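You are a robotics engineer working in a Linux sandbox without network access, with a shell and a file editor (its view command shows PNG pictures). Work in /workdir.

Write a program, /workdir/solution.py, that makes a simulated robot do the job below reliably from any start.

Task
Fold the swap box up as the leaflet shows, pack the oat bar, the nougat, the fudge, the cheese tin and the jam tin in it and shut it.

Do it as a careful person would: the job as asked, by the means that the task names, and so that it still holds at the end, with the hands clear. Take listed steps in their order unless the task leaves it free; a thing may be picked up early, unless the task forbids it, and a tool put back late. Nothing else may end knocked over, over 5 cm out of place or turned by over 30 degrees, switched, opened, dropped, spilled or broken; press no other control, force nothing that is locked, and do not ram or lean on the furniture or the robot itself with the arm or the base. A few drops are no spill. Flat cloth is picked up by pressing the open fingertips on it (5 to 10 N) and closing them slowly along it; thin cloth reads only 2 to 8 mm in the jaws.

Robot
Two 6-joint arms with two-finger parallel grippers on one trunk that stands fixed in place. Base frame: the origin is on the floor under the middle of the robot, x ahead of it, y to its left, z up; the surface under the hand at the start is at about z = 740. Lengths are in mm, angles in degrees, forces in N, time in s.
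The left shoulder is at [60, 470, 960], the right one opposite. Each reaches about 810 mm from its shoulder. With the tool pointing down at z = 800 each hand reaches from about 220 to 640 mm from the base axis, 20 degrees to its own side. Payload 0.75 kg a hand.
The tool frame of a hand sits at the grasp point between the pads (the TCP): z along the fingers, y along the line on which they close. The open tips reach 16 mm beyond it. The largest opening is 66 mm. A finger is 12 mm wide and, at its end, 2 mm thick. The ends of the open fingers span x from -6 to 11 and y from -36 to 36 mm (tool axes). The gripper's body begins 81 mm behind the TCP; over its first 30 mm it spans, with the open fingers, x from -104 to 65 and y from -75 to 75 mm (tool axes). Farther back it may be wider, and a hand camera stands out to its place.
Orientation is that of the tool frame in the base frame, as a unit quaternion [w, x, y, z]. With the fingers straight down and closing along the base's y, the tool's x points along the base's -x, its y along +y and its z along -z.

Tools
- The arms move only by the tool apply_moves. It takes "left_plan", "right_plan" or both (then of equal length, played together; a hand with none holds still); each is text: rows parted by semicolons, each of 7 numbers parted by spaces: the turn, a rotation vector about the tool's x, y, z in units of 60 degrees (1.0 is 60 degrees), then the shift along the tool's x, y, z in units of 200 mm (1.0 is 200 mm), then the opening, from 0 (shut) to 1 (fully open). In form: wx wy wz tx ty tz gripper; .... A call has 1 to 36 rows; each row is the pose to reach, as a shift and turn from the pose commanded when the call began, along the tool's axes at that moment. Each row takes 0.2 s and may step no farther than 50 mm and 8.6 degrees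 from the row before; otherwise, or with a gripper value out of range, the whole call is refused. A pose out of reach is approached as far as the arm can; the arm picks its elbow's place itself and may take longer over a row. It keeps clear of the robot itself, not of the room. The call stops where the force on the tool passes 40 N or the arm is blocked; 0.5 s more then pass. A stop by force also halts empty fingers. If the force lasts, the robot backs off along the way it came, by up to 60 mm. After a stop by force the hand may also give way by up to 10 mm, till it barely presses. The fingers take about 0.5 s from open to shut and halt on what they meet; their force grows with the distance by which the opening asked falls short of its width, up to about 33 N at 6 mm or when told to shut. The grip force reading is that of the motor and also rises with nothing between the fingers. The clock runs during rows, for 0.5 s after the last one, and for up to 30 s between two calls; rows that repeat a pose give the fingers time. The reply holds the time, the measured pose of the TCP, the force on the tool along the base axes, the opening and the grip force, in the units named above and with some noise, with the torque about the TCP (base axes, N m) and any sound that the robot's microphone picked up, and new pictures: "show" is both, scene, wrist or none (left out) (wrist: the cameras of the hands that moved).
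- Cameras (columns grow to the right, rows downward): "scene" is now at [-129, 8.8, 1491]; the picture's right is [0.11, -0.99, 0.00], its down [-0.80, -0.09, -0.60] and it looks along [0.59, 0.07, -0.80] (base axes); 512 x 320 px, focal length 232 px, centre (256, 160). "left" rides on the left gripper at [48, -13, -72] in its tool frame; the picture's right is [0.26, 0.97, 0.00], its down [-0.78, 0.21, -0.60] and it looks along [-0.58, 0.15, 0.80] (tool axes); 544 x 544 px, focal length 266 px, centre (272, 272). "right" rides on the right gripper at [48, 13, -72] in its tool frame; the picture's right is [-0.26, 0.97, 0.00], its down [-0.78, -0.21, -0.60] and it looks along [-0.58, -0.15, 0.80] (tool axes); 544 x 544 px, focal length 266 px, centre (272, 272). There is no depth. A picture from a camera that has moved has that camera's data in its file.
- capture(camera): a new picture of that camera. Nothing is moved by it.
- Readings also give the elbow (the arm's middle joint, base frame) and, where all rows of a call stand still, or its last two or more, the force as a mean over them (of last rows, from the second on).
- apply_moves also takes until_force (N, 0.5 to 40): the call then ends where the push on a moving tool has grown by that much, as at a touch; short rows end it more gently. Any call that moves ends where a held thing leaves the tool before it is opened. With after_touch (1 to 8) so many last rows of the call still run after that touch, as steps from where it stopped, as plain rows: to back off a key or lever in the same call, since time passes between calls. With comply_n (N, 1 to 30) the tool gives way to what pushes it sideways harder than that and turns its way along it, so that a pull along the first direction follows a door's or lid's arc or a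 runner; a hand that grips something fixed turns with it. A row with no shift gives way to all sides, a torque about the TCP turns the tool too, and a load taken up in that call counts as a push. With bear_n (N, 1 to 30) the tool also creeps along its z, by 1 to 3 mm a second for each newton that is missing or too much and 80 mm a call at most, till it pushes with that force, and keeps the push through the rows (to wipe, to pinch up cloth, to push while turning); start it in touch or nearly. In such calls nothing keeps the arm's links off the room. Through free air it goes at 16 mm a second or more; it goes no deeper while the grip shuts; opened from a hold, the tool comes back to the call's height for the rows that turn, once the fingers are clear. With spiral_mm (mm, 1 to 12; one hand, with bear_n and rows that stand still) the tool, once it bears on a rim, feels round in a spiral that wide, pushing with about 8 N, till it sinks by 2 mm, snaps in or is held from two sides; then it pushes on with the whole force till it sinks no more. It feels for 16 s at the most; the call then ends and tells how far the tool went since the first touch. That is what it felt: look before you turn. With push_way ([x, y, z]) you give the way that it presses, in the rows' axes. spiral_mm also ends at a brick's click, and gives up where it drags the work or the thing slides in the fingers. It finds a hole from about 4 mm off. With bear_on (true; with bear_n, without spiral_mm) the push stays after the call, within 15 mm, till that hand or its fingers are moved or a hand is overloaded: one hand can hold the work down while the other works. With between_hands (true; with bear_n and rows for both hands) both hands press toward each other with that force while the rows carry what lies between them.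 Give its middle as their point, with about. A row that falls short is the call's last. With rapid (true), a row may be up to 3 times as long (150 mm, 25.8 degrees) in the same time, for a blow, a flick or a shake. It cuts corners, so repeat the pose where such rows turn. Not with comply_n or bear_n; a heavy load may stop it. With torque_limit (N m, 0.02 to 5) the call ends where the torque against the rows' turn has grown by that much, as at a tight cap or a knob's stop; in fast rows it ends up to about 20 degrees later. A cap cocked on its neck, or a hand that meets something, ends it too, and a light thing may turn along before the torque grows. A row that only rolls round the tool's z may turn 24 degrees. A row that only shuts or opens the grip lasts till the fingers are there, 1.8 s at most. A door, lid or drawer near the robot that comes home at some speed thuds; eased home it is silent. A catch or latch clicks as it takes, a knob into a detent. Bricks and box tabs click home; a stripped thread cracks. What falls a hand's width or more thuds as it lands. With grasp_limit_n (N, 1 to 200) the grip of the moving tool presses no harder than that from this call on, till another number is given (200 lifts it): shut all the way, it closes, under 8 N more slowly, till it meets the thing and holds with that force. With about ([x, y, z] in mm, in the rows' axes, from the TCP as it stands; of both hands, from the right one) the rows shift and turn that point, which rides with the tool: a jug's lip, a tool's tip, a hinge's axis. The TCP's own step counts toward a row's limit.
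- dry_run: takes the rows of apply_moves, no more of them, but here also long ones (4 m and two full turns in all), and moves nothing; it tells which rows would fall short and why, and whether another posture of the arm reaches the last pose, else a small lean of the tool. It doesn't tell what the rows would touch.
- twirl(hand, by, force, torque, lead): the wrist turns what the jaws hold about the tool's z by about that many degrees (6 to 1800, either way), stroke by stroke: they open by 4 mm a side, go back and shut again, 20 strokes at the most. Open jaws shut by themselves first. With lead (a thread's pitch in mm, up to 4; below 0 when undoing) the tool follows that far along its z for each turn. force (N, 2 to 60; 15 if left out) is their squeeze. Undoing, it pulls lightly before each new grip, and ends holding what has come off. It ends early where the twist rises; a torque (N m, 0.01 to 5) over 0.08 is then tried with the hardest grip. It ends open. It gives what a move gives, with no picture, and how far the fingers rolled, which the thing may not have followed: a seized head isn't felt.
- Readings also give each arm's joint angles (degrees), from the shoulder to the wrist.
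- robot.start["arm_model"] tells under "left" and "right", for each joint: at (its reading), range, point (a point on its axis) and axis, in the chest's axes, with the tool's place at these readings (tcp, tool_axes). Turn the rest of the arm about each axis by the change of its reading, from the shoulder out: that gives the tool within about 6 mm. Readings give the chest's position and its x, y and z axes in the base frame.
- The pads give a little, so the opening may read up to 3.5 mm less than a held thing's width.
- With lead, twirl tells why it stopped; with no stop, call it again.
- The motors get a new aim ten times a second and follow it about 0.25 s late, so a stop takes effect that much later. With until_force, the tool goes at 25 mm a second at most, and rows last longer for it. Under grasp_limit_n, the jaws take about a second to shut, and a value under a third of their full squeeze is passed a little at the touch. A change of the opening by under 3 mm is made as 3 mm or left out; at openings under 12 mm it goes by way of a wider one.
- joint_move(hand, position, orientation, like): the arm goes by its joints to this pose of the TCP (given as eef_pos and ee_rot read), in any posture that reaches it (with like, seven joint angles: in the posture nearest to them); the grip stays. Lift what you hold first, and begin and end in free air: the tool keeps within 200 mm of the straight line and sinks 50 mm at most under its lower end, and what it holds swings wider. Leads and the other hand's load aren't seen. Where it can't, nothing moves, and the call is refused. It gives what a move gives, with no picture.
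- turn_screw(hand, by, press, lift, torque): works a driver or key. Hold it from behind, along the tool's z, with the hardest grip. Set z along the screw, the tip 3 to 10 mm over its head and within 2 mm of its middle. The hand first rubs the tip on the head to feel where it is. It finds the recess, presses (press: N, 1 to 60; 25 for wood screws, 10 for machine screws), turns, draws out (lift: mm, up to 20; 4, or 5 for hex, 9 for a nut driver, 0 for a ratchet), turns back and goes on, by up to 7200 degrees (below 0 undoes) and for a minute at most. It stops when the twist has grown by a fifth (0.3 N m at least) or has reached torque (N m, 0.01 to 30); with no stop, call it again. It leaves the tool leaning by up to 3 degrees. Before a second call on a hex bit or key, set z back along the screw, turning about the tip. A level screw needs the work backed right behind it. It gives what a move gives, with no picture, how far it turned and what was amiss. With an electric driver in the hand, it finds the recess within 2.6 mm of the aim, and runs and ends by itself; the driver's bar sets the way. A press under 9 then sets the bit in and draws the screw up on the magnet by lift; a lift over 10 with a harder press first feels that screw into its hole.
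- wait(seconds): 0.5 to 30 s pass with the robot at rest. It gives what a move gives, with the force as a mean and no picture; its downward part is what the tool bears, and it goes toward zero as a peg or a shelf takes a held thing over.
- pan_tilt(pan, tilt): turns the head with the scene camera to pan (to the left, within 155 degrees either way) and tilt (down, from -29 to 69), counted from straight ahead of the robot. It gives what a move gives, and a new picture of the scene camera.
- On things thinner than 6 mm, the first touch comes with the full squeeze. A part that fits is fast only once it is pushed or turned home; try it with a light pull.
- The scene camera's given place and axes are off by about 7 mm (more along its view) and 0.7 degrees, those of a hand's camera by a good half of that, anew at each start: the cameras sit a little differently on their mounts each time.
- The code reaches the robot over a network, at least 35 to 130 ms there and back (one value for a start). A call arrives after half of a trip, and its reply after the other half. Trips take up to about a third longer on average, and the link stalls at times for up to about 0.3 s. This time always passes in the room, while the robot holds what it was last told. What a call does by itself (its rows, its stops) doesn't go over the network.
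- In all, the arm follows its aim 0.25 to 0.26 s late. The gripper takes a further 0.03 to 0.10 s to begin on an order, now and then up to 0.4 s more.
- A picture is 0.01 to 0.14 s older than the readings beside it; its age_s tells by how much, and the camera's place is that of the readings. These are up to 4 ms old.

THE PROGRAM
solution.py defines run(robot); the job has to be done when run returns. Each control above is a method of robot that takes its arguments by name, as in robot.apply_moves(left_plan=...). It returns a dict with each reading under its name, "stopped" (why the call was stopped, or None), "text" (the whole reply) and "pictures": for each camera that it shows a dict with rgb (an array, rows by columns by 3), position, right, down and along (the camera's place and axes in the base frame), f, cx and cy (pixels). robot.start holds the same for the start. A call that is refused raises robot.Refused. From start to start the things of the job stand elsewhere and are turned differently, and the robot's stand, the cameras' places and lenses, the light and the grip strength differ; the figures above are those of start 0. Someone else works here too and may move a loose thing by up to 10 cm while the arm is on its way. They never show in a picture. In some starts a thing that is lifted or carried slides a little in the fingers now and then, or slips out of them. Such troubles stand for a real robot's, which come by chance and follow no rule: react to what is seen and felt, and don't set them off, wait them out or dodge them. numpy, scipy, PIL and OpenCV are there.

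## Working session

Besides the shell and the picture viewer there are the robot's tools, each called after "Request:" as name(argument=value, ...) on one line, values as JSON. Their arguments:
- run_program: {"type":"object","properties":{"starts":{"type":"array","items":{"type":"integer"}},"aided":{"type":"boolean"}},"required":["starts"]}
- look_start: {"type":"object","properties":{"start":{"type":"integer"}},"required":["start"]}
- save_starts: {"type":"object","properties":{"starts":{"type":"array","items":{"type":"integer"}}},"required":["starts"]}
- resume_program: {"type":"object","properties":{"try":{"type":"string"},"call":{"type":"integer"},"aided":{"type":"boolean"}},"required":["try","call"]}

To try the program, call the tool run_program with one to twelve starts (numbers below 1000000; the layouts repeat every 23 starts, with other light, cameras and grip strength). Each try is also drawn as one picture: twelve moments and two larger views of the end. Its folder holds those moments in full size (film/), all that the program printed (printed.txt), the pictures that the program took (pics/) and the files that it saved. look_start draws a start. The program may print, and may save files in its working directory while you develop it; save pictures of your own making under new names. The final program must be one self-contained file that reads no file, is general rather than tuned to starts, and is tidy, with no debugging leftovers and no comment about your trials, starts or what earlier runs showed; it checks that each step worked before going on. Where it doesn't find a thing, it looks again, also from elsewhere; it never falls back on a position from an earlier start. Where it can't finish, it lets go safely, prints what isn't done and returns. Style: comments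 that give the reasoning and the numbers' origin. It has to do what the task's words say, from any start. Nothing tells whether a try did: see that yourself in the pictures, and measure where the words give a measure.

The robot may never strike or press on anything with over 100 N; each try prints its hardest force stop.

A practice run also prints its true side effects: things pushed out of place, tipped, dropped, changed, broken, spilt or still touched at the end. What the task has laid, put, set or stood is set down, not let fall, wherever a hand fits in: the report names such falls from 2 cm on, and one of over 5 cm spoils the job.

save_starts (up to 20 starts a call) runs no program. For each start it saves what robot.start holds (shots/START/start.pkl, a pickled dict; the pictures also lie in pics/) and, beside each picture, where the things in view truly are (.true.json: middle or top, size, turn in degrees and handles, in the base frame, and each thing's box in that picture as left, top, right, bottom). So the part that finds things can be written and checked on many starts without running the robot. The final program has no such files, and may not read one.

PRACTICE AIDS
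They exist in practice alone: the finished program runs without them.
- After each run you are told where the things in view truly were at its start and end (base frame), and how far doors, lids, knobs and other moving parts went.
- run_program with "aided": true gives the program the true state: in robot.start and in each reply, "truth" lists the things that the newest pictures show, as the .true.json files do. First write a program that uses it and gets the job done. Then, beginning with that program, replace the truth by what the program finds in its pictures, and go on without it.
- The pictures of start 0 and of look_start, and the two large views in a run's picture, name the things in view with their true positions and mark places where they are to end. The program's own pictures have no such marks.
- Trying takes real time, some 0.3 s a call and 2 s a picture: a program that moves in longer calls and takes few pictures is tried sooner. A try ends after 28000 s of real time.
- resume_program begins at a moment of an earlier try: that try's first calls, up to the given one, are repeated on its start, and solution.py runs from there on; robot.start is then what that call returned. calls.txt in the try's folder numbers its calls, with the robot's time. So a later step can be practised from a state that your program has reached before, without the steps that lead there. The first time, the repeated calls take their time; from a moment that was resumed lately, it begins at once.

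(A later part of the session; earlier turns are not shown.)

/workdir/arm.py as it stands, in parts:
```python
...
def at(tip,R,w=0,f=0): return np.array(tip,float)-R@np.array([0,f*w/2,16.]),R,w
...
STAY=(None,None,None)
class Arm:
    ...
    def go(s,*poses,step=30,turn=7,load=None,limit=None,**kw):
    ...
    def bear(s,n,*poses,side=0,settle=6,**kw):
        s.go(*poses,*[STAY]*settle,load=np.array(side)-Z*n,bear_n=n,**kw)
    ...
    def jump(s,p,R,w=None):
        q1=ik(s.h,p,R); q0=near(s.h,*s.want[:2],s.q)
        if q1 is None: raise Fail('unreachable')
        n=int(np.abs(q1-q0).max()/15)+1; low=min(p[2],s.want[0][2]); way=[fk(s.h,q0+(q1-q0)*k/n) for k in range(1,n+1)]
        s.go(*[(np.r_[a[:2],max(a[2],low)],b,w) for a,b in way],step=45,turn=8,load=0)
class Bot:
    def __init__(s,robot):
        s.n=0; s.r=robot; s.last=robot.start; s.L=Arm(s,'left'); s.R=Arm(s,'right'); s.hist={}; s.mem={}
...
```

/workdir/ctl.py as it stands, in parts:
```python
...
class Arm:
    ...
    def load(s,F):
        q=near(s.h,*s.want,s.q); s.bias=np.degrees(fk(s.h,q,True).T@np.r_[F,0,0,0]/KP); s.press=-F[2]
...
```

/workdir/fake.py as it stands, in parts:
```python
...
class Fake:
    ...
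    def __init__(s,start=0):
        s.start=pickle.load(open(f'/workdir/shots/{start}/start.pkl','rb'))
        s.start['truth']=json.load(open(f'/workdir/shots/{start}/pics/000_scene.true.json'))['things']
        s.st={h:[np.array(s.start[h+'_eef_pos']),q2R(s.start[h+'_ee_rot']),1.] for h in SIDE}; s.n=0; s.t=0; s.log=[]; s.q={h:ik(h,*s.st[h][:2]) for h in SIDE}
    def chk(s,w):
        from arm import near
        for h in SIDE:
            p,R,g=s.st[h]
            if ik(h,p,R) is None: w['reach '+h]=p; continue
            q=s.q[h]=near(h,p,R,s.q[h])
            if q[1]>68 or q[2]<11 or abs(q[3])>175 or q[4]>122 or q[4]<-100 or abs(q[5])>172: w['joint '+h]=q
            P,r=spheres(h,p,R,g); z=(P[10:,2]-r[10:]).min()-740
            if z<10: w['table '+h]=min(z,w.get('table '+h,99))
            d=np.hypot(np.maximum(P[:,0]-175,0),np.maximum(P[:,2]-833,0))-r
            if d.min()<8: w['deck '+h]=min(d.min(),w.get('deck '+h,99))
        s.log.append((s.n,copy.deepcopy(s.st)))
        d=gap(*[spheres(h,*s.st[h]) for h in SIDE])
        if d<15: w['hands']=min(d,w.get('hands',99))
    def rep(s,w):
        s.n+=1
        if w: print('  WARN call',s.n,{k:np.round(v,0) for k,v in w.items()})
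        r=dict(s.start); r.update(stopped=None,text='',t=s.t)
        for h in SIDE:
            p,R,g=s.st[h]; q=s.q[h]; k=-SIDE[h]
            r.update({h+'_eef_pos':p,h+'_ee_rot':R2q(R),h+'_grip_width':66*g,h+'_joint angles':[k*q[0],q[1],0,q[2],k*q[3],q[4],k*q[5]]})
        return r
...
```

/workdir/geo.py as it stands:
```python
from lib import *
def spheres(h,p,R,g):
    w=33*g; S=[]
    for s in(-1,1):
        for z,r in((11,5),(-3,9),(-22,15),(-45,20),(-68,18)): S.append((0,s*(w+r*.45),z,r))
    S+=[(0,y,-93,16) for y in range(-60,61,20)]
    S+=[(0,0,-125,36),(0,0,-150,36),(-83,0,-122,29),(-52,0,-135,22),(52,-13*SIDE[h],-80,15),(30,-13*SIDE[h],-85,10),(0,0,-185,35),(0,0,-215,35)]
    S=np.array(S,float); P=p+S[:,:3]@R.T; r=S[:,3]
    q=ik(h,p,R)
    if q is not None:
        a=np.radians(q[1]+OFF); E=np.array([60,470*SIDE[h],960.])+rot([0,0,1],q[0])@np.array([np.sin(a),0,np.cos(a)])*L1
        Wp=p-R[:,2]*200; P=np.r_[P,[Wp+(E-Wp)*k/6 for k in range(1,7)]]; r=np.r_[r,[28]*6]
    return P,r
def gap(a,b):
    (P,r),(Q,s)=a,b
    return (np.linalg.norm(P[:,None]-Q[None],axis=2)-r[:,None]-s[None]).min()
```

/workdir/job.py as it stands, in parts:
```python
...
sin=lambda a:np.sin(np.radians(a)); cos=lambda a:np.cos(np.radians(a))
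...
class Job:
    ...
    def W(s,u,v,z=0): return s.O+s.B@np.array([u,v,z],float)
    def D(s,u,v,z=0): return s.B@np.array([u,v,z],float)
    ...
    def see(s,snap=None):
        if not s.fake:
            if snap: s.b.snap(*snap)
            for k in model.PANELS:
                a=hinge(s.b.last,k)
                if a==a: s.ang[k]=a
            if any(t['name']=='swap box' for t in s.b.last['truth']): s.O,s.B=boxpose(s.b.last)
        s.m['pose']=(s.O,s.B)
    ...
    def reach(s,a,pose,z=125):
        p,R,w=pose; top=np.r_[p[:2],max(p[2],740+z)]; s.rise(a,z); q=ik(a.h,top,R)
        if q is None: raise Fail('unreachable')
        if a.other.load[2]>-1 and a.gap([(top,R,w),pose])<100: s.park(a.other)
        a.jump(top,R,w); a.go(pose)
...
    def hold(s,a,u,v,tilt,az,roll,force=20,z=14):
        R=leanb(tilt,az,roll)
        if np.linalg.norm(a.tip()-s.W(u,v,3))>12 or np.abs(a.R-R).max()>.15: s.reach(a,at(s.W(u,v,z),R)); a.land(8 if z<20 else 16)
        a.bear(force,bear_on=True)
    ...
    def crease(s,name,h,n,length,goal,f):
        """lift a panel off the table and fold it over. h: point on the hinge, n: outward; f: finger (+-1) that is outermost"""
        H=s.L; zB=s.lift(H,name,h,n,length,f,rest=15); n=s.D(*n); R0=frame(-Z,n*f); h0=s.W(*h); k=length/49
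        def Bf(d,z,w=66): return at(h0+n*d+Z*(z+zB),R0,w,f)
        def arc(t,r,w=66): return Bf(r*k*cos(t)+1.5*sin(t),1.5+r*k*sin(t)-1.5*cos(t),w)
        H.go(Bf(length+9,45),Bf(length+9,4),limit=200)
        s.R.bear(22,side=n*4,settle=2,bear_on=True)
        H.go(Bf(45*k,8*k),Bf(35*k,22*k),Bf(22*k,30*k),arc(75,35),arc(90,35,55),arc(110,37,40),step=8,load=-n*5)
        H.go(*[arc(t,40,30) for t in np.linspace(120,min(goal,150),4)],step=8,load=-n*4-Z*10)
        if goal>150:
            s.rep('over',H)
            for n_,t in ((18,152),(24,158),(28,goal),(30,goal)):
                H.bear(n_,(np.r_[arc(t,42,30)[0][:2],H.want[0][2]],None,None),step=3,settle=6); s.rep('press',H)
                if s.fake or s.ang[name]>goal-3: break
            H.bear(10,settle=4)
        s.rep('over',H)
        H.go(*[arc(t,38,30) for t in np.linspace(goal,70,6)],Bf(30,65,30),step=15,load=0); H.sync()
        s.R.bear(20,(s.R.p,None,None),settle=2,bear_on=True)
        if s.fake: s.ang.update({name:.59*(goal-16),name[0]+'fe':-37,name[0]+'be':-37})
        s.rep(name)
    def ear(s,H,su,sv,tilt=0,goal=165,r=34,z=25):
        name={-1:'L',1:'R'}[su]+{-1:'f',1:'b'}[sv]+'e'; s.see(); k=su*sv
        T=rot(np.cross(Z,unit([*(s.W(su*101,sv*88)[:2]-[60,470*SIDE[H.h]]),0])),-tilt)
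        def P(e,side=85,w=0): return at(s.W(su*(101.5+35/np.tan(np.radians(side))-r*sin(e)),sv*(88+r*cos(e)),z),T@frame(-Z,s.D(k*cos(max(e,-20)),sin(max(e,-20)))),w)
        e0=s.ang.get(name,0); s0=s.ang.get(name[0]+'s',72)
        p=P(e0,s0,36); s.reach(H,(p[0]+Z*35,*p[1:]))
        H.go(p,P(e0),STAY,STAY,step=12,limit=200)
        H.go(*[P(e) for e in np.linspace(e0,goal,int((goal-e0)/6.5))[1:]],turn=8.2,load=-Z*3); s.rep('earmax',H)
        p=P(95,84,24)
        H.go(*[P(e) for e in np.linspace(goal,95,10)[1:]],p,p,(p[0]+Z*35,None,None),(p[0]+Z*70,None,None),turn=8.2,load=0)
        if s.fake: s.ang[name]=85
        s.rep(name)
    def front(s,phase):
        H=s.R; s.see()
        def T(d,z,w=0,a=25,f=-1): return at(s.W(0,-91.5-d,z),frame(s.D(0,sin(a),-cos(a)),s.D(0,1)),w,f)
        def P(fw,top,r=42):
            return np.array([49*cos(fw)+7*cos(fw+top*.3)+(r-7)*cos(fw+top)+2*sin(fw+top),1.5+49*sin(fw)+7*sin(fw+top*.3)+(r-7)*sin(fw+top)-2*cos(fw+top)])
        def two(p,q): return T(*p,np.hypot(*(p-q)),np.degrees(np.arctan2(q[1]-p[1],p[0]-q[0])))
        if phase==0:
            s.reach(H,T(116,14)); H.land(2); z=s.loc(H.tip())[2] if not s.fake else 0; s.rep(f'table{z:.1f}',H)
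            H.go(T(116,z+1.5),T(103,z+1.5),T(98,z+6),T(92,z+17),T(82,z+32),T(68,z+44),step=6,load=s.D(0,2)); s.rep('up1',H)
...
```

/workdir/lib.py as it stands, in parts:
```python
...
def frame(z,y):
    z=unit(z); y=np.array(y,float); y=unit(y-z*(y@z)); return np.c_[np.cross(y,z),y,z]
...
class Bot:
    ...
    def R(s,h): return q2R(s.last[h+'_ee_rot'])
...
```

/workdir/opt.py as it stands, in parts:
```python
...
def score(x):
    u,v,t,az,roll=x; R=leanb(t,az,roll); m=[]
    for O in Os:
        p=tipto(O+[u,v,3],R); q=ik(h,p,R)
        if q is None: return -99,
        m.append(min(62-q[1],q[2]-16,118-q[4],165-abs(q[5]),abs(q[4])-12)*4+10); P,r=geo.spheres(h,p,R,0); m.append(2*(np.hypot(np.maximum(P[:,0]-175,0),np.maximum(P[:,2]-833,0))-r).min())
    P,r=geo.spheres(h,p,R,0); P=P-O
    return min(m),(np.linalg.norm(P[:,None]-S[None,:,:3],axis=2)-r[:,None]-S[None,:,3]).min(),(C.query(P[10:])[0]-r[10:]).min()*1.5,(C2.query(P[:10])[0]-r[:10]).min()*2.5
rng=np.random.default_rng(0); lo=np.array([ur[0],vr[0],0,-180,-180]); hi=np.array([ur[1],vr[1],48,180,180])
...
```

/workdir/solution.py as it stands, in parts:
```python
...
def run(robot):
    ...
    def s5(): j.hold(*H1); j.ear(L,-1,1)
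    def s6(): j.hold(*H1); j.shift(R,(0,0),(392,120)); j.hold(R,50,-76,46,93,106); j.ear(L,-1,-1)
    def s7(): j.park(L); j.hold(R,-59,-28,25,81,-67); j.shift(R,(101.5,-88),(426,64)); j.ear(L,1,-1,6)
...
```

```bash
cd /workdir; python3 - <<'E'
from job import *
st=pickle.load(open('runs/046_start0/state.pkl','rb'))
for k in [114,115,116,121,122,123,129,130,131,156,157,158]:
    r=st[k]['read']; O,B=st[k]['mem']['pose']; h='left'; p=np.array(r[h+'_eef_pos']); R=q2R(r[h+'_ee_rot']); wp,wR,_=st[k][h][0]
    print(k,'tip',B.T@(p+R[:,2]*16-O),'z',(B.T@R[:,2]*57.3)[:2],'yaw',np.degrees(np.arctan2(*(B.T@R[:,1])[1::-1])).round(),'F',np.round(B.T@r[h+'_force']).astype(int),'M',np.round(B.T@r[h+'_moment']*100).astype(int),'w',r[h+'_grip_width'],tr(r).replace('Rbe=8','').replace('Rfe=-4',''))
E
```

```text
114 tip [123.2 109.3  61.4] z [-0.2 -0.1] yaw -20.0 F [ 2 -1  3] M [ 7 17 -1] w 36.4 box[408, 146, 741]y1t0 Rbe=-42 Rs=89 Lfe=-41 Ls=92 2
115 tip [124.3 110.7  32. ] z [-0.5  0.1] yaw -22.0 F [-15   7  11] M [  2  43 -22] w 2.9 box[411, 146, 741]y-1t0 Rbe=-24 Rs=83 Lfe=-41 Ls=92
116 tip [96.9 61.1 34.2] z [-0.3  0.6] yaw 160.0 F [-17  15  18] M [  7  10 -82] w 2.5 box[411, 146, 741]y-1t0 Rbe=155 Rs=87 Lfe=-41 Ls=92 2
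121 tip [-122.8  109.    64.2] z [ 0.1 -0.2] yaw -160.0 F [ 2 -1  3] M [ 7 16  4] w 36.4 box[413, 145, 741]y-2t0 Lbe=-41 Ls=92 Lfe=-41 2 Rs=90
122 tip [-116.9  111.7   34.6] z [ 1.1 -0.7] yaw -158.0 F [6 1 9] M [54 -8 14] w 2.2 box[410, 145, 741]y0t0 Lbe=-19 Ls=85 Lfe=-41 2
123 tip [-81.4 101.3  34. ] z [-0.9  0.2] yaw 124.0 F [ 5 -2  4] M [ 28  20 -15] w 1.8 box[411, 145, 741]y0t0 Lbe=60 Ls=92 Lfe=-41 2 Rs=90
129 tip [-86.8 118.3  65.2] z [ 1.3 -1. ] yaw 163.0 F [ 1 -1  3] M [ 6 12 -3] w 36.4 box[410, 144, 741]y-1t0 Lbe=19 Lfe=-41 Ls=93 2 Rs=90
130 tip [-88.4 119.2  33.6] z [ 1.6 -1. ] yaw 162.0 F [ 4 -1  7] M [50 43 -8] w 2.2 box[411, 144, 741]y-1t0 Lbe=20 Ls=92 Lfe=-41 2
131 tip [-84.   67.8  33.7] z [ 0.6 -0.4] yaw 25.0 F [ 1  5 11] M [ 68  53 101] w 3.6 box[411, 144, 741]y-1t0 Lbe=147 Ls=88 Lfe=-41 2 Rs=90
156 tip [-117.  -115.2   66.8] z [ 1.3 -0.6] yaw -19.0 F [ 0 -1  3] M [18  2 -6] w 36.0 box[402, 135, 742]y-2t0 Lfe=-41 2 Rs=90 Ls=91 1
157 tip [-115.1 -115.7   35.1] z [ 1.6 -1.1] yaw -19.0 F [  6 -11   0] M [ 25  -1 -10] w 1.8 box[403, 137, 741]y-3t0 Lfe=-21 2 Rs=90 Ls=87 1
158 tip [ -94.  -129.    37.3] z [ 2.1 -1.9] yaw 43.0 F [-4  6  0] M [-18 -12 -47] w 11.2 box[391, 136, 742]y5t0 Lfe=1 fw=2 2 Rs=90 Ls=89 1 Lbe=77
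```

```bash
cd /workdir; python3 - <<'E'
s=open('arm.py').read()
s=s.replace("step=45,turn=8,load=0)\n","step=45,turn=8,load=0)\n        s.cmd=(s.cmd[0]+s.p-s.want[0],*s.cmd[1:])\n")
open('arm.py','w').write(s)
s=open('job.py').read()
s=s.replace("force=20","force=17")
s=s.replace("for n_,t in ((18,152),(24,158),(28,goal),(30,goal)):","for n_,t in ((18,152),(25,160),(28,goal)):").replace("s.ang[name]>goal-3","s.ang[name]>goal-5").replace("            s.rep('over',H)\n            for n_","            for n_").replace("; s.rep('press',H)","; s.see()")
s=s.replace("s.R.bear(20,(s.R.p,None,None),settle=2,bear_on=True)","s.R.bear(17,(s.R.p,None,None),settle=2,bear_on=True)")
a=s.index("    def ear("); b=s.index("    def front(")
s=s[:a]+'''    def ear(s,H,su,sv,goal=162,r=30,z=25):
        name={-1:'L',1:'R'}[su]+{-1:'f',1:'b'}[sv]+'e'; s.see(); k=su*sv
        def P(e,side=87,w=0,up=0): return at(s.W(su*(101.5+35/np.tan(np.radians(side))-r*sin(e)),sv*(88+r*cos(e)),z+up),frame(-Z,s.D(k*cos(max(e,-20)),sin(max(e,-20)))),w)
        e0=s.ang.get(name,0); s0=s.ang.get(name[0]+'s',88)
        s.reach(H,P(e0,s0,36,35))
        H.go(P(e0,s0,36),P(e0,s0),STAY,STAY,step=12,limit=200)
        es=np.linspace(e0,goal,int((goal-e0)/6.5))[1:]
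        H.go(*[P(e,up=3) for e in es if e<45],turn=8.2,load=Z*2); s.rep('earmid',H)
        H.go(*[P(e) for e in es if e>=45],turn=8.2,load=0); s.rep('earmax',H)
        H.go(*[P(e) for e in np.linspace(goal,92,10)[1:]],P(90,w=24),STAY,P(90,w=24,up=35),P(90,w=24,up=70),turn=8.2)
        if s.fake: s.ang[name]=85
        s.rep(name)
'''+s[b:]
open('job.py','w').write(s)
E
sed -i 's/j.hold(R,50,-76,46,93,106)/j.hold(R,55,-135,45,90,-100)/; s/j.hold(R,-59,-28,25,81,-67)/j.hold(R,-45,-135,30,81,-67)/; s/(426,64)); j.ear(L,1,-1,6)/(416,76)); j.ear(L,1,-1)/; s/j.shift(R,(0,0),(392,120)); j.hold/j.hold/' solution.py; python3 fake.py 0 | sed 's/np.float64//g' | tr '\n' ' '
```

```text
== 1 @ 23 == 2 @ 59 == 3 @ 102 == 4 @ 117 == 5 @ 133 WARN LIMIT 146 right [ 39.1  40.9  72.9  51.5  44.8 177.8]   WARN call 148 {'joint right': array([ 39.,  43.,  75.,  55.,  43., 173.])} WARN LIMIT 148 right [ 39.1  48.   73.6  56.6  40.8 170.4] == 6 @ 158 WARN LIMIT 162 right [ 38.9  39.   75.8  52.5  43.9 175.5] == 7 @ 181 == 8 @ 207 == 9 @ 226 == 10 @ 242 == 11 @ 266 calls 266 t 470.7999999999868 
```

```bash
cd /workdir; sed -i 's/165-abs(q\[5\])/150-abs(q[5])/' opt.py; G="dict(Ls=88,Rs=88,Lbe=80,Rbe=80"; python3 opt.py right 153 158 '(-20,70)' '(-137,-133)' "[$G,Rfe=-41)]" & python3 opt.py right 176 181 '(-70,20)' '(-137,-133)' "[$G,Lfe=80)]"; wait
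```

```text
[[407. 146. 740.]] 1257
[  69. -137.   48.   78.   92.] [ 42.8  42.3  73.  134.6]
[  58. -137.   48.   79.  176.] [ 46.9  49.3  84.6 154.4]
[  47. -137.   48.   84.  180.] [ 46.2  49.4  90.  174.8]
[  48. -137.   48.   82. -180.] [ 48.   47.8  89.7 173.4]
[  51. -137.   48.   80.  180.] [ 48.3  47.6  88.9 167.7]
[[314. 164. 740.]] 1226
[ -44. -133.   48.   96.   -3.] [54.8 50.6 54.7 86.3]
[ -54. -137.   48.  101.  180.] [52.  53.1 88.4 95.3]
[ -48. -137.   48.   97. -180.] [51.5 50.6 89.7 95.4]
[ -70. -137.    7.  126.  -43.] [50.2 43.  74.7 53.2]
[ -45. -134.   25.   56.   88.] [38.5 38.3 68.4 73.9]
```

```bash
cd /workdir; sed -i 's/j.hold(R,55,-135,45,90,-100)/j.hold(R,10,-137,47,88,180)/; s/j.park(L); j.hold(R,-45,-135,30,81,-67)/j.hold(R,10,-137,47,88,180)/' solution.py; sed -i 's/if d<15: w/if d<25: w/' fake.py;  python3 fake.py 0 | sed 's/np.float64//g' | tr '\n' ' '; echo /workdir/runs/046_start0 > resume.txt; sed -n 112,113p runs/046_start0/calls.txt; python3 -c "
import pickle; print(pickle.load(open('/workdir/runs/046_start0/state.pkl','rb'))[111]['t'])"
```

```text
== 1 @ 23 == 2 @ 59 == 3 @ 102 == 4 @ 117 == 5 @ 133   WARN call 149 {'table right': (3.0)}   WARN call 150 {'table right': (6.0)}   WARN call 151 {'table right': (9.0)}   WARN call 152 {'table right': (10.0)}   WARN call 157 {'hands': (22.0)} == 6 @ 158   WARN call 160 {'table right': (9.0)}   WARN call 161 {'table right': (7.0)}   WARN call 162 {'table right': (8.0)}   WARN call 163 {'table right': (9.0)}   WARN call 164 {'table right': (8.0)}   WARN call 165 {'table right': (9.0)}   WARN call 171 {'hands': (24.0)} == 7 @ 172   WARN call 175 {'table right': (4.0)} == 8 @ 198 == 9 @ 217   WARN call 229 {'hands': (23.0)}   WARN call 230 {'hands': (17.0)}   WARN call 231 {'hands': (17.0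)}   WARN call 232 {'hands': (22.0)} == 10 @ 233 == 11 @ 257 calls 257 t 444.499999999988 112 206.4 s apply_moves
113 208.2 s apply_moves
206.4
```

```bash
cd /workdir; sed -i 's/    return min(m),/    m.append(((P[10:,2]-r[10:]).min()-10)*1.5)\n    return min(m),/' opt.py; sed -i "s/if z<10: w/if z<22: w/" fake.py; G="dict(Ls=88,Rs=88,Lbe=80,Rbe=80"; python3 opt.py right 153 158 '(-20,70)' '(-140,-133)' "[$G,Rfe=-41)]" & python3 opt.py right 167 172 '(-70,20)' '(-140,-133)' "[$G,Lfe=80)]"; wait
```

```text
[[407. 146. 740.]] 1257
[  68. -140.   39.   83.   92.] [ 35.3  35.7  87.5 139.8]
[  58. -140.   37.   88.  167.] [ 37.2  42.3 100.  155.3]
[  25. -140.   37.  103. -173.] [ 35.2  33.3 102.7 206.6]
[  70. -140.   38.   88. -170.] [ 31.2  33.  104.  134.8]
[  67. -140.   37.   84.   82.] [ 36.8  34.9  91.3 140.8]
[[314. 164. 740.]] 1237
[ -70. -140.   13.  107.  -69.] [44.1 46.1 85.  77.4]
[ -42. -138.   24.   59.   84.] [39.  38.2 77.2 82.1]
[ -63. -140.   30.   96.  114.] [ 45.4  41.  101.  100.2]
[ -70. -140.   19.  114.  -66.] [45.3 47.2 90.7 86.2]
[ -70. -140.   38.  101.  120.] [ 45.1  45.3  91.8 104.8]
```

```bash
cd /workdir && ls && cat solution.py && cat resume.txt
```

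```text
__pycache__
arm.py
chain.py
ctl.py
fake.py
fit.py
geo.py
hist.py
job.py
lib.py
model.py
mont.py
old
opt.py
pics
resume.txt
runs
shots
solution.py
start0
vis.py
import sys,os; sys.path.insert(0,'/workdir')
from job import *
def run(robot):
    j=Job(robot); L,R=j.L,j.R
    H1=(R,0,-64,38,90,-45)
    def s1(): j.park(L); j.hold(*H1); j.shift(R,(0,0),(406,145)); j.turn()
    def s2(): j.see(['scene']); j.hold(*H1); j.shift(R,(-101.5,62),(308,208)); j.crease('Ls',(-101.5,62),(-1,0),49,163,1); j.rise(L)
    def s3(): j.hold(*H1); j.shift(R,(101.5,62),(508,208)); j.crease('Rs',(101.5,62),(1,0),49,163,1); j.rise(L)
    def s4(): j.hold(*H1); j.ear(L,1,1)
    def s5(): j.hold(*H1); j.ear(L,-1,1)
    def s6(): j.hold(*H1); j.hold(R,10,-137,47,88,180); j.ear(L,-1,-1)
    def s7(): j.hold(R,10,-137,47,88,180); j.shift(R,(101.5,-88),(416,76)); j.ear(L,1,-1)
    def s8(): j.park(L); j.park(R); j.lift(L,'iw',(0,-147.4),(0,-1),45.6,-1,rest=8)
    H2=(L,5,15,30,-92,-50)
    def s9(): j.hold(*H2); j.front(0); j.rise(R); j.shift(L,(0,0),(355,110))
    def s10(): j.hold(L,15,-108,47,-92,-11,z=26); j.front(1); j.rise(R)
    def s11(): j.hold(*H2); j.shift(L,(0,0),(355,80)); j.front(2); j.rise(R)
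    for k,f in enumerate([s1,s2,s3,s4,s5,s6,s7,s8,s9,s10,s11],1):
        if j.m.get('done',0)>=k: continue
        for attempt in range(2):
            try: f(); break
            except Fail as e:
                print('FAIL',k,e)
                if attempt or k>=10 or str(e)!='stopped': return
                for a in (L,R):
                    if a.p[2]<850 and (a is L)==(k<9): a.go((None,None,max(a.w,30))); a.by(Z*25,step=8); j.rise(a)
        j.m['done']=k; j.b.save(); print('==',k,'@',j.b.n)
/workdir/runs/046_start0
```

```bash
cd /workdir && cat job.py
```

```text
from arm import *
import model,geo
sin=lambda a:np.sin(np.radians(a)); cos=lambda a:np.cos(np.radians(a))
def leanb(tilt,az,roll=0):
    """tool whose fingers lean by tilt toward azimuth az; roll 0: jaws level, big camera ahead"""
    r=rot(Z,az)[:,0]
    return frame(r*sin(tilt)-Z*cos(tilt),np.cross(Z,r))@rot(Z,roll)
class Job:
    def __init__(s,robot):
        s.b=Bot(robot); s.L,s.R=s.b.L,s.b.R; s.m=s.b.mem; s.fake=hasattr(type(robot),'fake'); s.ang=s.m.setdefault('ang',{})
        s.O,s.B=s.m.get('pose') or boxpose(s.b.last)
    def W(s,u,v,z=0): return s.O+s.B@np.array([u,v,z],float)
    def D(s,u,v,z=0): return s.B@np.array([u,v,z],float)
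    def loc(s,p): return s.B.T@(p-s.O)
    yaw=property(lambda s:np.degrees(np.arctan2(s.B[1,0],s.B[0,0])))
    def see(s,snap=None):
        if not s.fake:
            if snap: s.b.snap(*snap)
            for k in model.PANELS:
                a=hinge(s.b.last,k)
                if a==a: s.ang[k]=a
            if any(t['name']=='swap box' for t in s.b.last['truth']): s.O,s.B=boxpose(s.b.last)
        s.m['pose']=(s.O,s.B)
    def rep(s,tag,a=None,keys=None):
        s.see(); o=''
        if a: o=f"e{np.round(s.B.T@(a.p-a.want[0])).astype(int)} F{np.round(s.B.T@a.F).astype(int)} w{a.w:.0f}"
        C=model.cloud(s.ang)
        for x in (s.L,s.R):
            P,r=geo.spheres(x.h,x.p,x.R,x.w/66); P=(P[10:]-s.O)@s.B
            if x is not a: continue
            for k,c in C.items():
                d=(np.linalg.norm(P[:,None]-c[None],axis=2)-r[10:,None]).min()
                if d<6: print(f'  WARN {x.h} body near {k} {d:.0f} at {tag}')
        old=s.m.get('shown',{}); ch=' '.join(f'{k}={v:.0f}' for k,v in s.ang.items() if abs(v-old.get(k,0))>1.5 or keys and k in keys); s.m['shown']={k:v if abs(v-old.get(k,0))>1.5 else old.get(k,0) for k,v in s.ang.items()}
        if not s.fake: print(f'#{s.b.n} {tag} {o} box {s.O[0]:.0f},{s.O[1]:.0f},{s.yaw:.0f} {ch}')
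    def rise(s,a,z=125):
        if a.load[2]<-1: a.bear(2,(a.p,None,None),settle=4); a.by(Z*22,load=0,step=8); a.sync()
        if a.want[0][2]<740+z-5: a.go((np.r_[a.want[0][:2],740+z],None,None),load=0)
    def reach(s,a,pose,z=125):
        p,R,w=pose; top=np.r_[p[:2],max(p[2],740+z)]; s.rise(a,z); q=ik(a.h,top,R)
        if q is None: raise Fail('unreachable')
        if a.other.load[2]>-1 and a.gap([(top,R,w),pose])<100: s.park(a.other)
        a.jump(top,R,w); a.go(pose)
    def park(s,a): s.rise(a); a.jump(*{'left':([370,330,930],DOWN),'right':([370,-220,900],DOWN)}[a.h])
    def hold(s,a,u,v,tilt,az,roll,force=17,z=14):
        R=leanb(tilt,az,roll)
        if np.linalg.norm(a.tip()-s.W(u,v,3))>12 or np.abs(a.R-R).max()>.15: s.reach(a,at(s.W(u,v,z),R)); a.land(8 if z<20 else 16)
        a.bear(force,bear_on=True)
    def shift(s,a,pt,to,force=17):
        """slide the box with the holding hand till its point pt lies at to"""
        for attempt in range(2):
            s.see(); d=np.r_[to,740]-s.W(*pt)
            if np.linalg.norm(d)<6: break
            a.bear(8,settle=3); goal=a.p+d+unit(d)*2; a.bear(8,(goal,None,None),side=unit(d)*4,step=10,settle=2)
            for i in range(4):
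                e=(goal-a.p)*[1,1,0]
                if np.linalg.norm(e)<3: break
                a.bear(8,(a.want[0]+e*.8,None,None),side=unit(d)*4,step=6,settle=1)
            if s.fake: s.O=s.O+d
            a.bear(8,(a.p,None,None),settle=1); a.bear(force,bear_on=True); s.rep('shifted',a)
    def turn(s,yaw1=0):
        """the right hand is the pivot, the left swings the lid"""
        s.see()
        if abs(s.yaw-yaw1)<4: return
        s.R.bear(8,bear_on=True); s.hold(s.L,0,170,15,-40,0,force=10)
        for attempt in range(4):
            s.see(); d=yaw1-s.yaw
            if abs(d)<2: break
            c=s.R.tip(); p=s.L.want[0]; t=s.L.tip(); n=int(abs(d)/2)+1
            s.L.bear(12,*[(p+(rot(Z,d*k/n)-np.eye(3))@((t-c)*[1,1,0]),None,None) for k in range(1,n+1)],side=unit(np.cross(Z,t-c))*np.sign(d)*4,settle=2)
            if s.fake: s.B=rot(Z,d)@s.B; s.O=s.O+(rot(Z,d)-np.eye(3))@((s.O-c)*[1,1,0])
            s.rep('turned',s.L)
        s.R.bear(20,(s.R.p,None,None),bear_on=True); s.rise(s.L)
    def lift(s,H,name,h,n,length,f,P=22,N=11,rest=20):
        """pinch-roll. returns the table height reading"""
        n=s.D(*n); ax=np.cross(n,Z); R0=frame(-Z,n*f); RR=lambda a:rot(ax,a)@R0
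        a0=-(66-length)/2-1; hover=1.1; g=length-10
        def A(d,z,a,w=66): return at(s.W(*h)+n*d+Z*z,RR(a),w,-f)
        def tip(k): t=H.tip(k*f)-s.W(*h); return np.array([t@n,t[2]])
        def tilt(): return np.degrees(np.arcsin(H.R[2,1]*f))
        s.reach(H,A(a0,24,-10)); H.land(); H.bear(P); zB=tip(1)[1]
        s.rise(H,0); H.go(A(a0,zB+12,5)); H.land(); H.bear(P); zA=tip(-1)[1]
        if s.fake: zA,zB=3.8,1
        tv=np.degrees(np.arcsin((zB-zA)/66)); print(f'zA{zA:.1f} zB{zB:.1f}')
        for attempt in range(6):
            t0=tv+hover
            if attempt: H.go(A(a0,zA+14,t0),A(a0,zA+5,t0),step=15); H.land()
            H.bear(P,A(tip(-1)[0],tip(-1)[1],t0))
            for i in range(3):
                e=tilt()-tv-hover
                if abs(e)<.25 or s.fake: break
                t0-=np.clip(e,-2,2); H.bear(P,A(*tip(-1),t0),settle=2)
            A0,B0=tip(-1),tip(1)
            H.go(*[(None,None,g)]*8,limit=6)
            w=H.w if not s.fake else length+4; dA,z=tip(-1) if not s.fake else (-4,4)
            pre=f'h{hover:.1f} A{A0} B{B0} > A{dA:.0f} B{tip(1)[0]:.0f}'
            over=w<length-5; stuck=not s.fake and B0[0]-tip(1)[0]<1 and dA-A0[0]>1
            if not over and not stuck:
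                H.bear(P,*[(*A(dA,z,t0-a*(hover+.3),w)[:2],g) for a in (.5,1)],settle=2)
                pre+=f' > A{tip(-1)} B{tip(1)}'
                if not s.fake: w=H.w; dA,z=tip(-1)
                H.bear(P,*[(*A(dA,z,t0+a,w)[:2],g) for a in (-.5,0,.5,1,2,3.5,6)],settle=0,limit=N); pre+=f' > A{tip(-1)[0]:.0f} w{H.w:.0f}'
                if H.w>length-5 or s.fake:
                    H.bear(P,*[(*A(dA,z,a,w)[:2],g) for a in np.linspace(t0+12,44,6)],settle=0)
            s.rep(f'roll {pre} > A{tip(-1)}',H)
            if not s.fake: w=H.w; dA,z=tip(-1)
            a=min(tilt(),18)
            try:
                H.bear(P*.8,(*A(dA,z,a,w)[:2],g),settle=0,turn=5)
                H.bear(6,A(dA,z,a),settle=4)
            except Fail: pass
            H.go((H.p+Z*3,None,66),(H.p+Z*25,None,66),A(-16,55,0),load=0,step=10); H.sync()
            s.see()
            if s.fake or (s.ang[name]+(name=='iw')*s.ang['wt']>rest): return zB
            hover+=.5*stuck-.5*over
        raise Fail('lift')
    def crease(s,name,h,n,length,goal,f):
        """lift a panel off the table and fold it over. h: point on the hinge, n: outward; f: finger (+-1) that is outermost"""
        H=s.L; zB=s.lift(H,name,h,n,length,f,rest=15); n=s.D(*n); R0=frame(-Z,n*f); h0=s.W(*h); k=length/49
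        def Bf(d,z,w=66): return at(h0+n*d+Z*(z+zB),R0,w,f)
        def arc(t,r,w=66): return Bf(r*k*cos(t)+1.5*sin(t),1.5+r*k*sin(t)-1.5*cos(t),w)
        H.go(Bf(length+9,45),Bf(length+9,4),limit=200)
        s.R.bear(22,side=n*4,settle=2,bear_on=True)
        H.go(Bf(45*k,8*k),Bf(35*k,22*k),Bf(22*k,30*k),arc(75,35),arc(90,35,55),arc(110,37,40),step=8,load=-n*5)
        H.go(*[arc(t,40,30) for t in np.linspace(120,min(goal,150),4)],step=8,load=-n*4-Z*10)
        if goal>150:
            for n_,t in ((18,152),(25,160),(28,goal)):
                H.bear(n_,(np.r_[arc(t,42,30)[0][:2],H.want[0][2]],None,None),step=3,settle=6); s.see()
                if s.fake or s.ang[name]>goal-5: break
            H.bear(10,settle=4)
        s.rep('over',H)
        H.go(*[arc(t,38,30) for t in np.linspace(goal,70,6)],Bf(30,65,30),step=15,load=0); H.sync()
        s.R.bear(17,(s.R.p,None,None),settle=2,bear_on=True)
        if s.fake: s.ang.update({name:.59*(goal-16),name[0]+'fe':-37,name[0]+'be':-37})
        s.rep(name)
    def ear(s,H,su,sv,goal=162,r=30,z=25):
        name={-1:'L',1:'R'}[su]+{-1:'f',1:'b'}[sv]+'e'; s.see(); k=su*sv
        def P(e,side=87,w=0,up=0): return at(s.W(su*(101.5+35/np.tan(np.radians(side))-r*sin(e)),sv*(88+r*cos(e)),z+up),frame(-Z,s.D(k*cos(max(e,-20)),sin(max(e,-20)))),w)
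        e0=s.ang.get(name,0); s0=s.ang.get(name[0]+'s',88)
        s.reach(H,P(e0,s0,36,35))
        H.go(P(e0,s0,36),P(e0,s0),STAY,STAY,step=12,limit=200)
        es=np.linspace(e0,goal,int((goal-e0)/6.5))[1:]
        H.go(*[P(e,up=3) for e in es if e<45],turn=8.2,load=Z*2); s.rep('earmid',H)
        H.go(*[P(e) for e in es if e>=45],turn=8.2,load=0); s.rep('earmax',H)
        H.go(*[P(e) for e in np.linspace(goal,92,10)[1:]],P(90,w=24),STAY,P(90,w=24,up=35),P(90,w=24,up=70),turn=8.2)
        if s.fake: s.ang[name]=85
        s.rep(name)
    def front(s,phase):
        H=s.R; s.see()
        def T(d,z,w=0,a=25,f=-1): return at(s.W(0,-91.5-d,z),frame(s.D(0,sin(a),-cos(a)),s.D(0,1)),w,f)
        def P(fw,top,r=42):
            return np.array([49*cos(fw)+7*cos(fw+top*.3)+(r-7)*cos(fw+top)+2*sin(fw+top),1.5+49*sin(fw)+7*sin(fw+top*.3)+(r-7)*sin(fw+top)-2*cos(fw+top)])
        def two(p,q): return T(*p,np.hypot(*(p-q)),np.degrees(np.arctan2(q[1]-p[1],p[0]-q[0])))
        if phase==0:
            s.reach(H,T(116,14)); H.land(2); z=s.loc(H.tip())[2] if not s.fake else 0; s.rep(f'table{z:.1f}',H)
            H.go(T(116,z+1.5),T(103,z+1.5),T(98,z+6),T(92,z+17),T(82,z+32),T(68,z+44),step=6,load=s.D(0,2)); s.rep('up1',H)
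            H.go(*[T(*P(a,60)) for a in range(20,71,10)],step=8); s.rep('up2',H)
            H.go(T(*P(55,40)),T(70,90),step=12,load=0)
            if s.fake: s.ang.update(fw=30,wt=8,iw=24)
        elif phase==1:
            s.reach(H,T(112,12))
            H.go(*[T(*P(0,t,52.6)+[2,-12]) for t in (30,45,60,75)],*[T(*P(0,t,38)) for t in (90,105,120)],step=8,load=s.D(0,3)); s.rep('top1',H)
            H.drive(*[T(*P(0,t,36)) for t in (135,150)],step=6,load=s.D(0,2,-7),most=14); s.rep('top2',H); s.b.snap('right')
            H.go(*[T(*P(0,t,38)) for t in (120,90,70)],T(70,75),step=12,load=0)
            if s.fake: s.ang.update(fw=18,wt=20,iw=50)
        else:
            p=T(66,5,66,45); s.reach(H,(p[0]-p[1][:,2]*60,*p[1:]),100); H.go(p); s.rep('under',H)
            H.go(T(42,5,66,45),*[T(38*cos(a)+2,38*sin(a),66,45) for a in (30,45,60,72)],T(5,36,66,45),step=8,load=s.D(0,3)); s.rep('up',H); s.b.snap('right')
            o=np.array([5,34.])
            H.drive(*[two(o,P(86,t,36)) for t in (75,95,115)],step=6,load=-Z*7,most=16); s.rep('down1',H); s.b.snap('right')
            H.drive(two(o-[0,4],P(86,135,36)),two(o-[0,12],P(88,155,38)),step=5,most=16); s.rep('down2',H)
            p=at(s.W(0,-88,16),frame(-Z,s.D(0,1)))
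            H.go(p,STAY,STAY,STAY,STAY,load=0,limit=200); s.rep('squeezed',H); s.b.snap('right')
            H.go((p[0]+s.D(0,6),None,None),(p[0]-s.D(0,6),None,None),p,step=3); s.rep('rocked',H)
            H.go((None,None,30),STAY,STAY,(p[0]+Z*70,None,None)); s.b.snap('right')
            if s.fake: s.ang.update(fw=90,wt=90,iw=90,Ls=90,Rs=90)
        s.rep('front')
```

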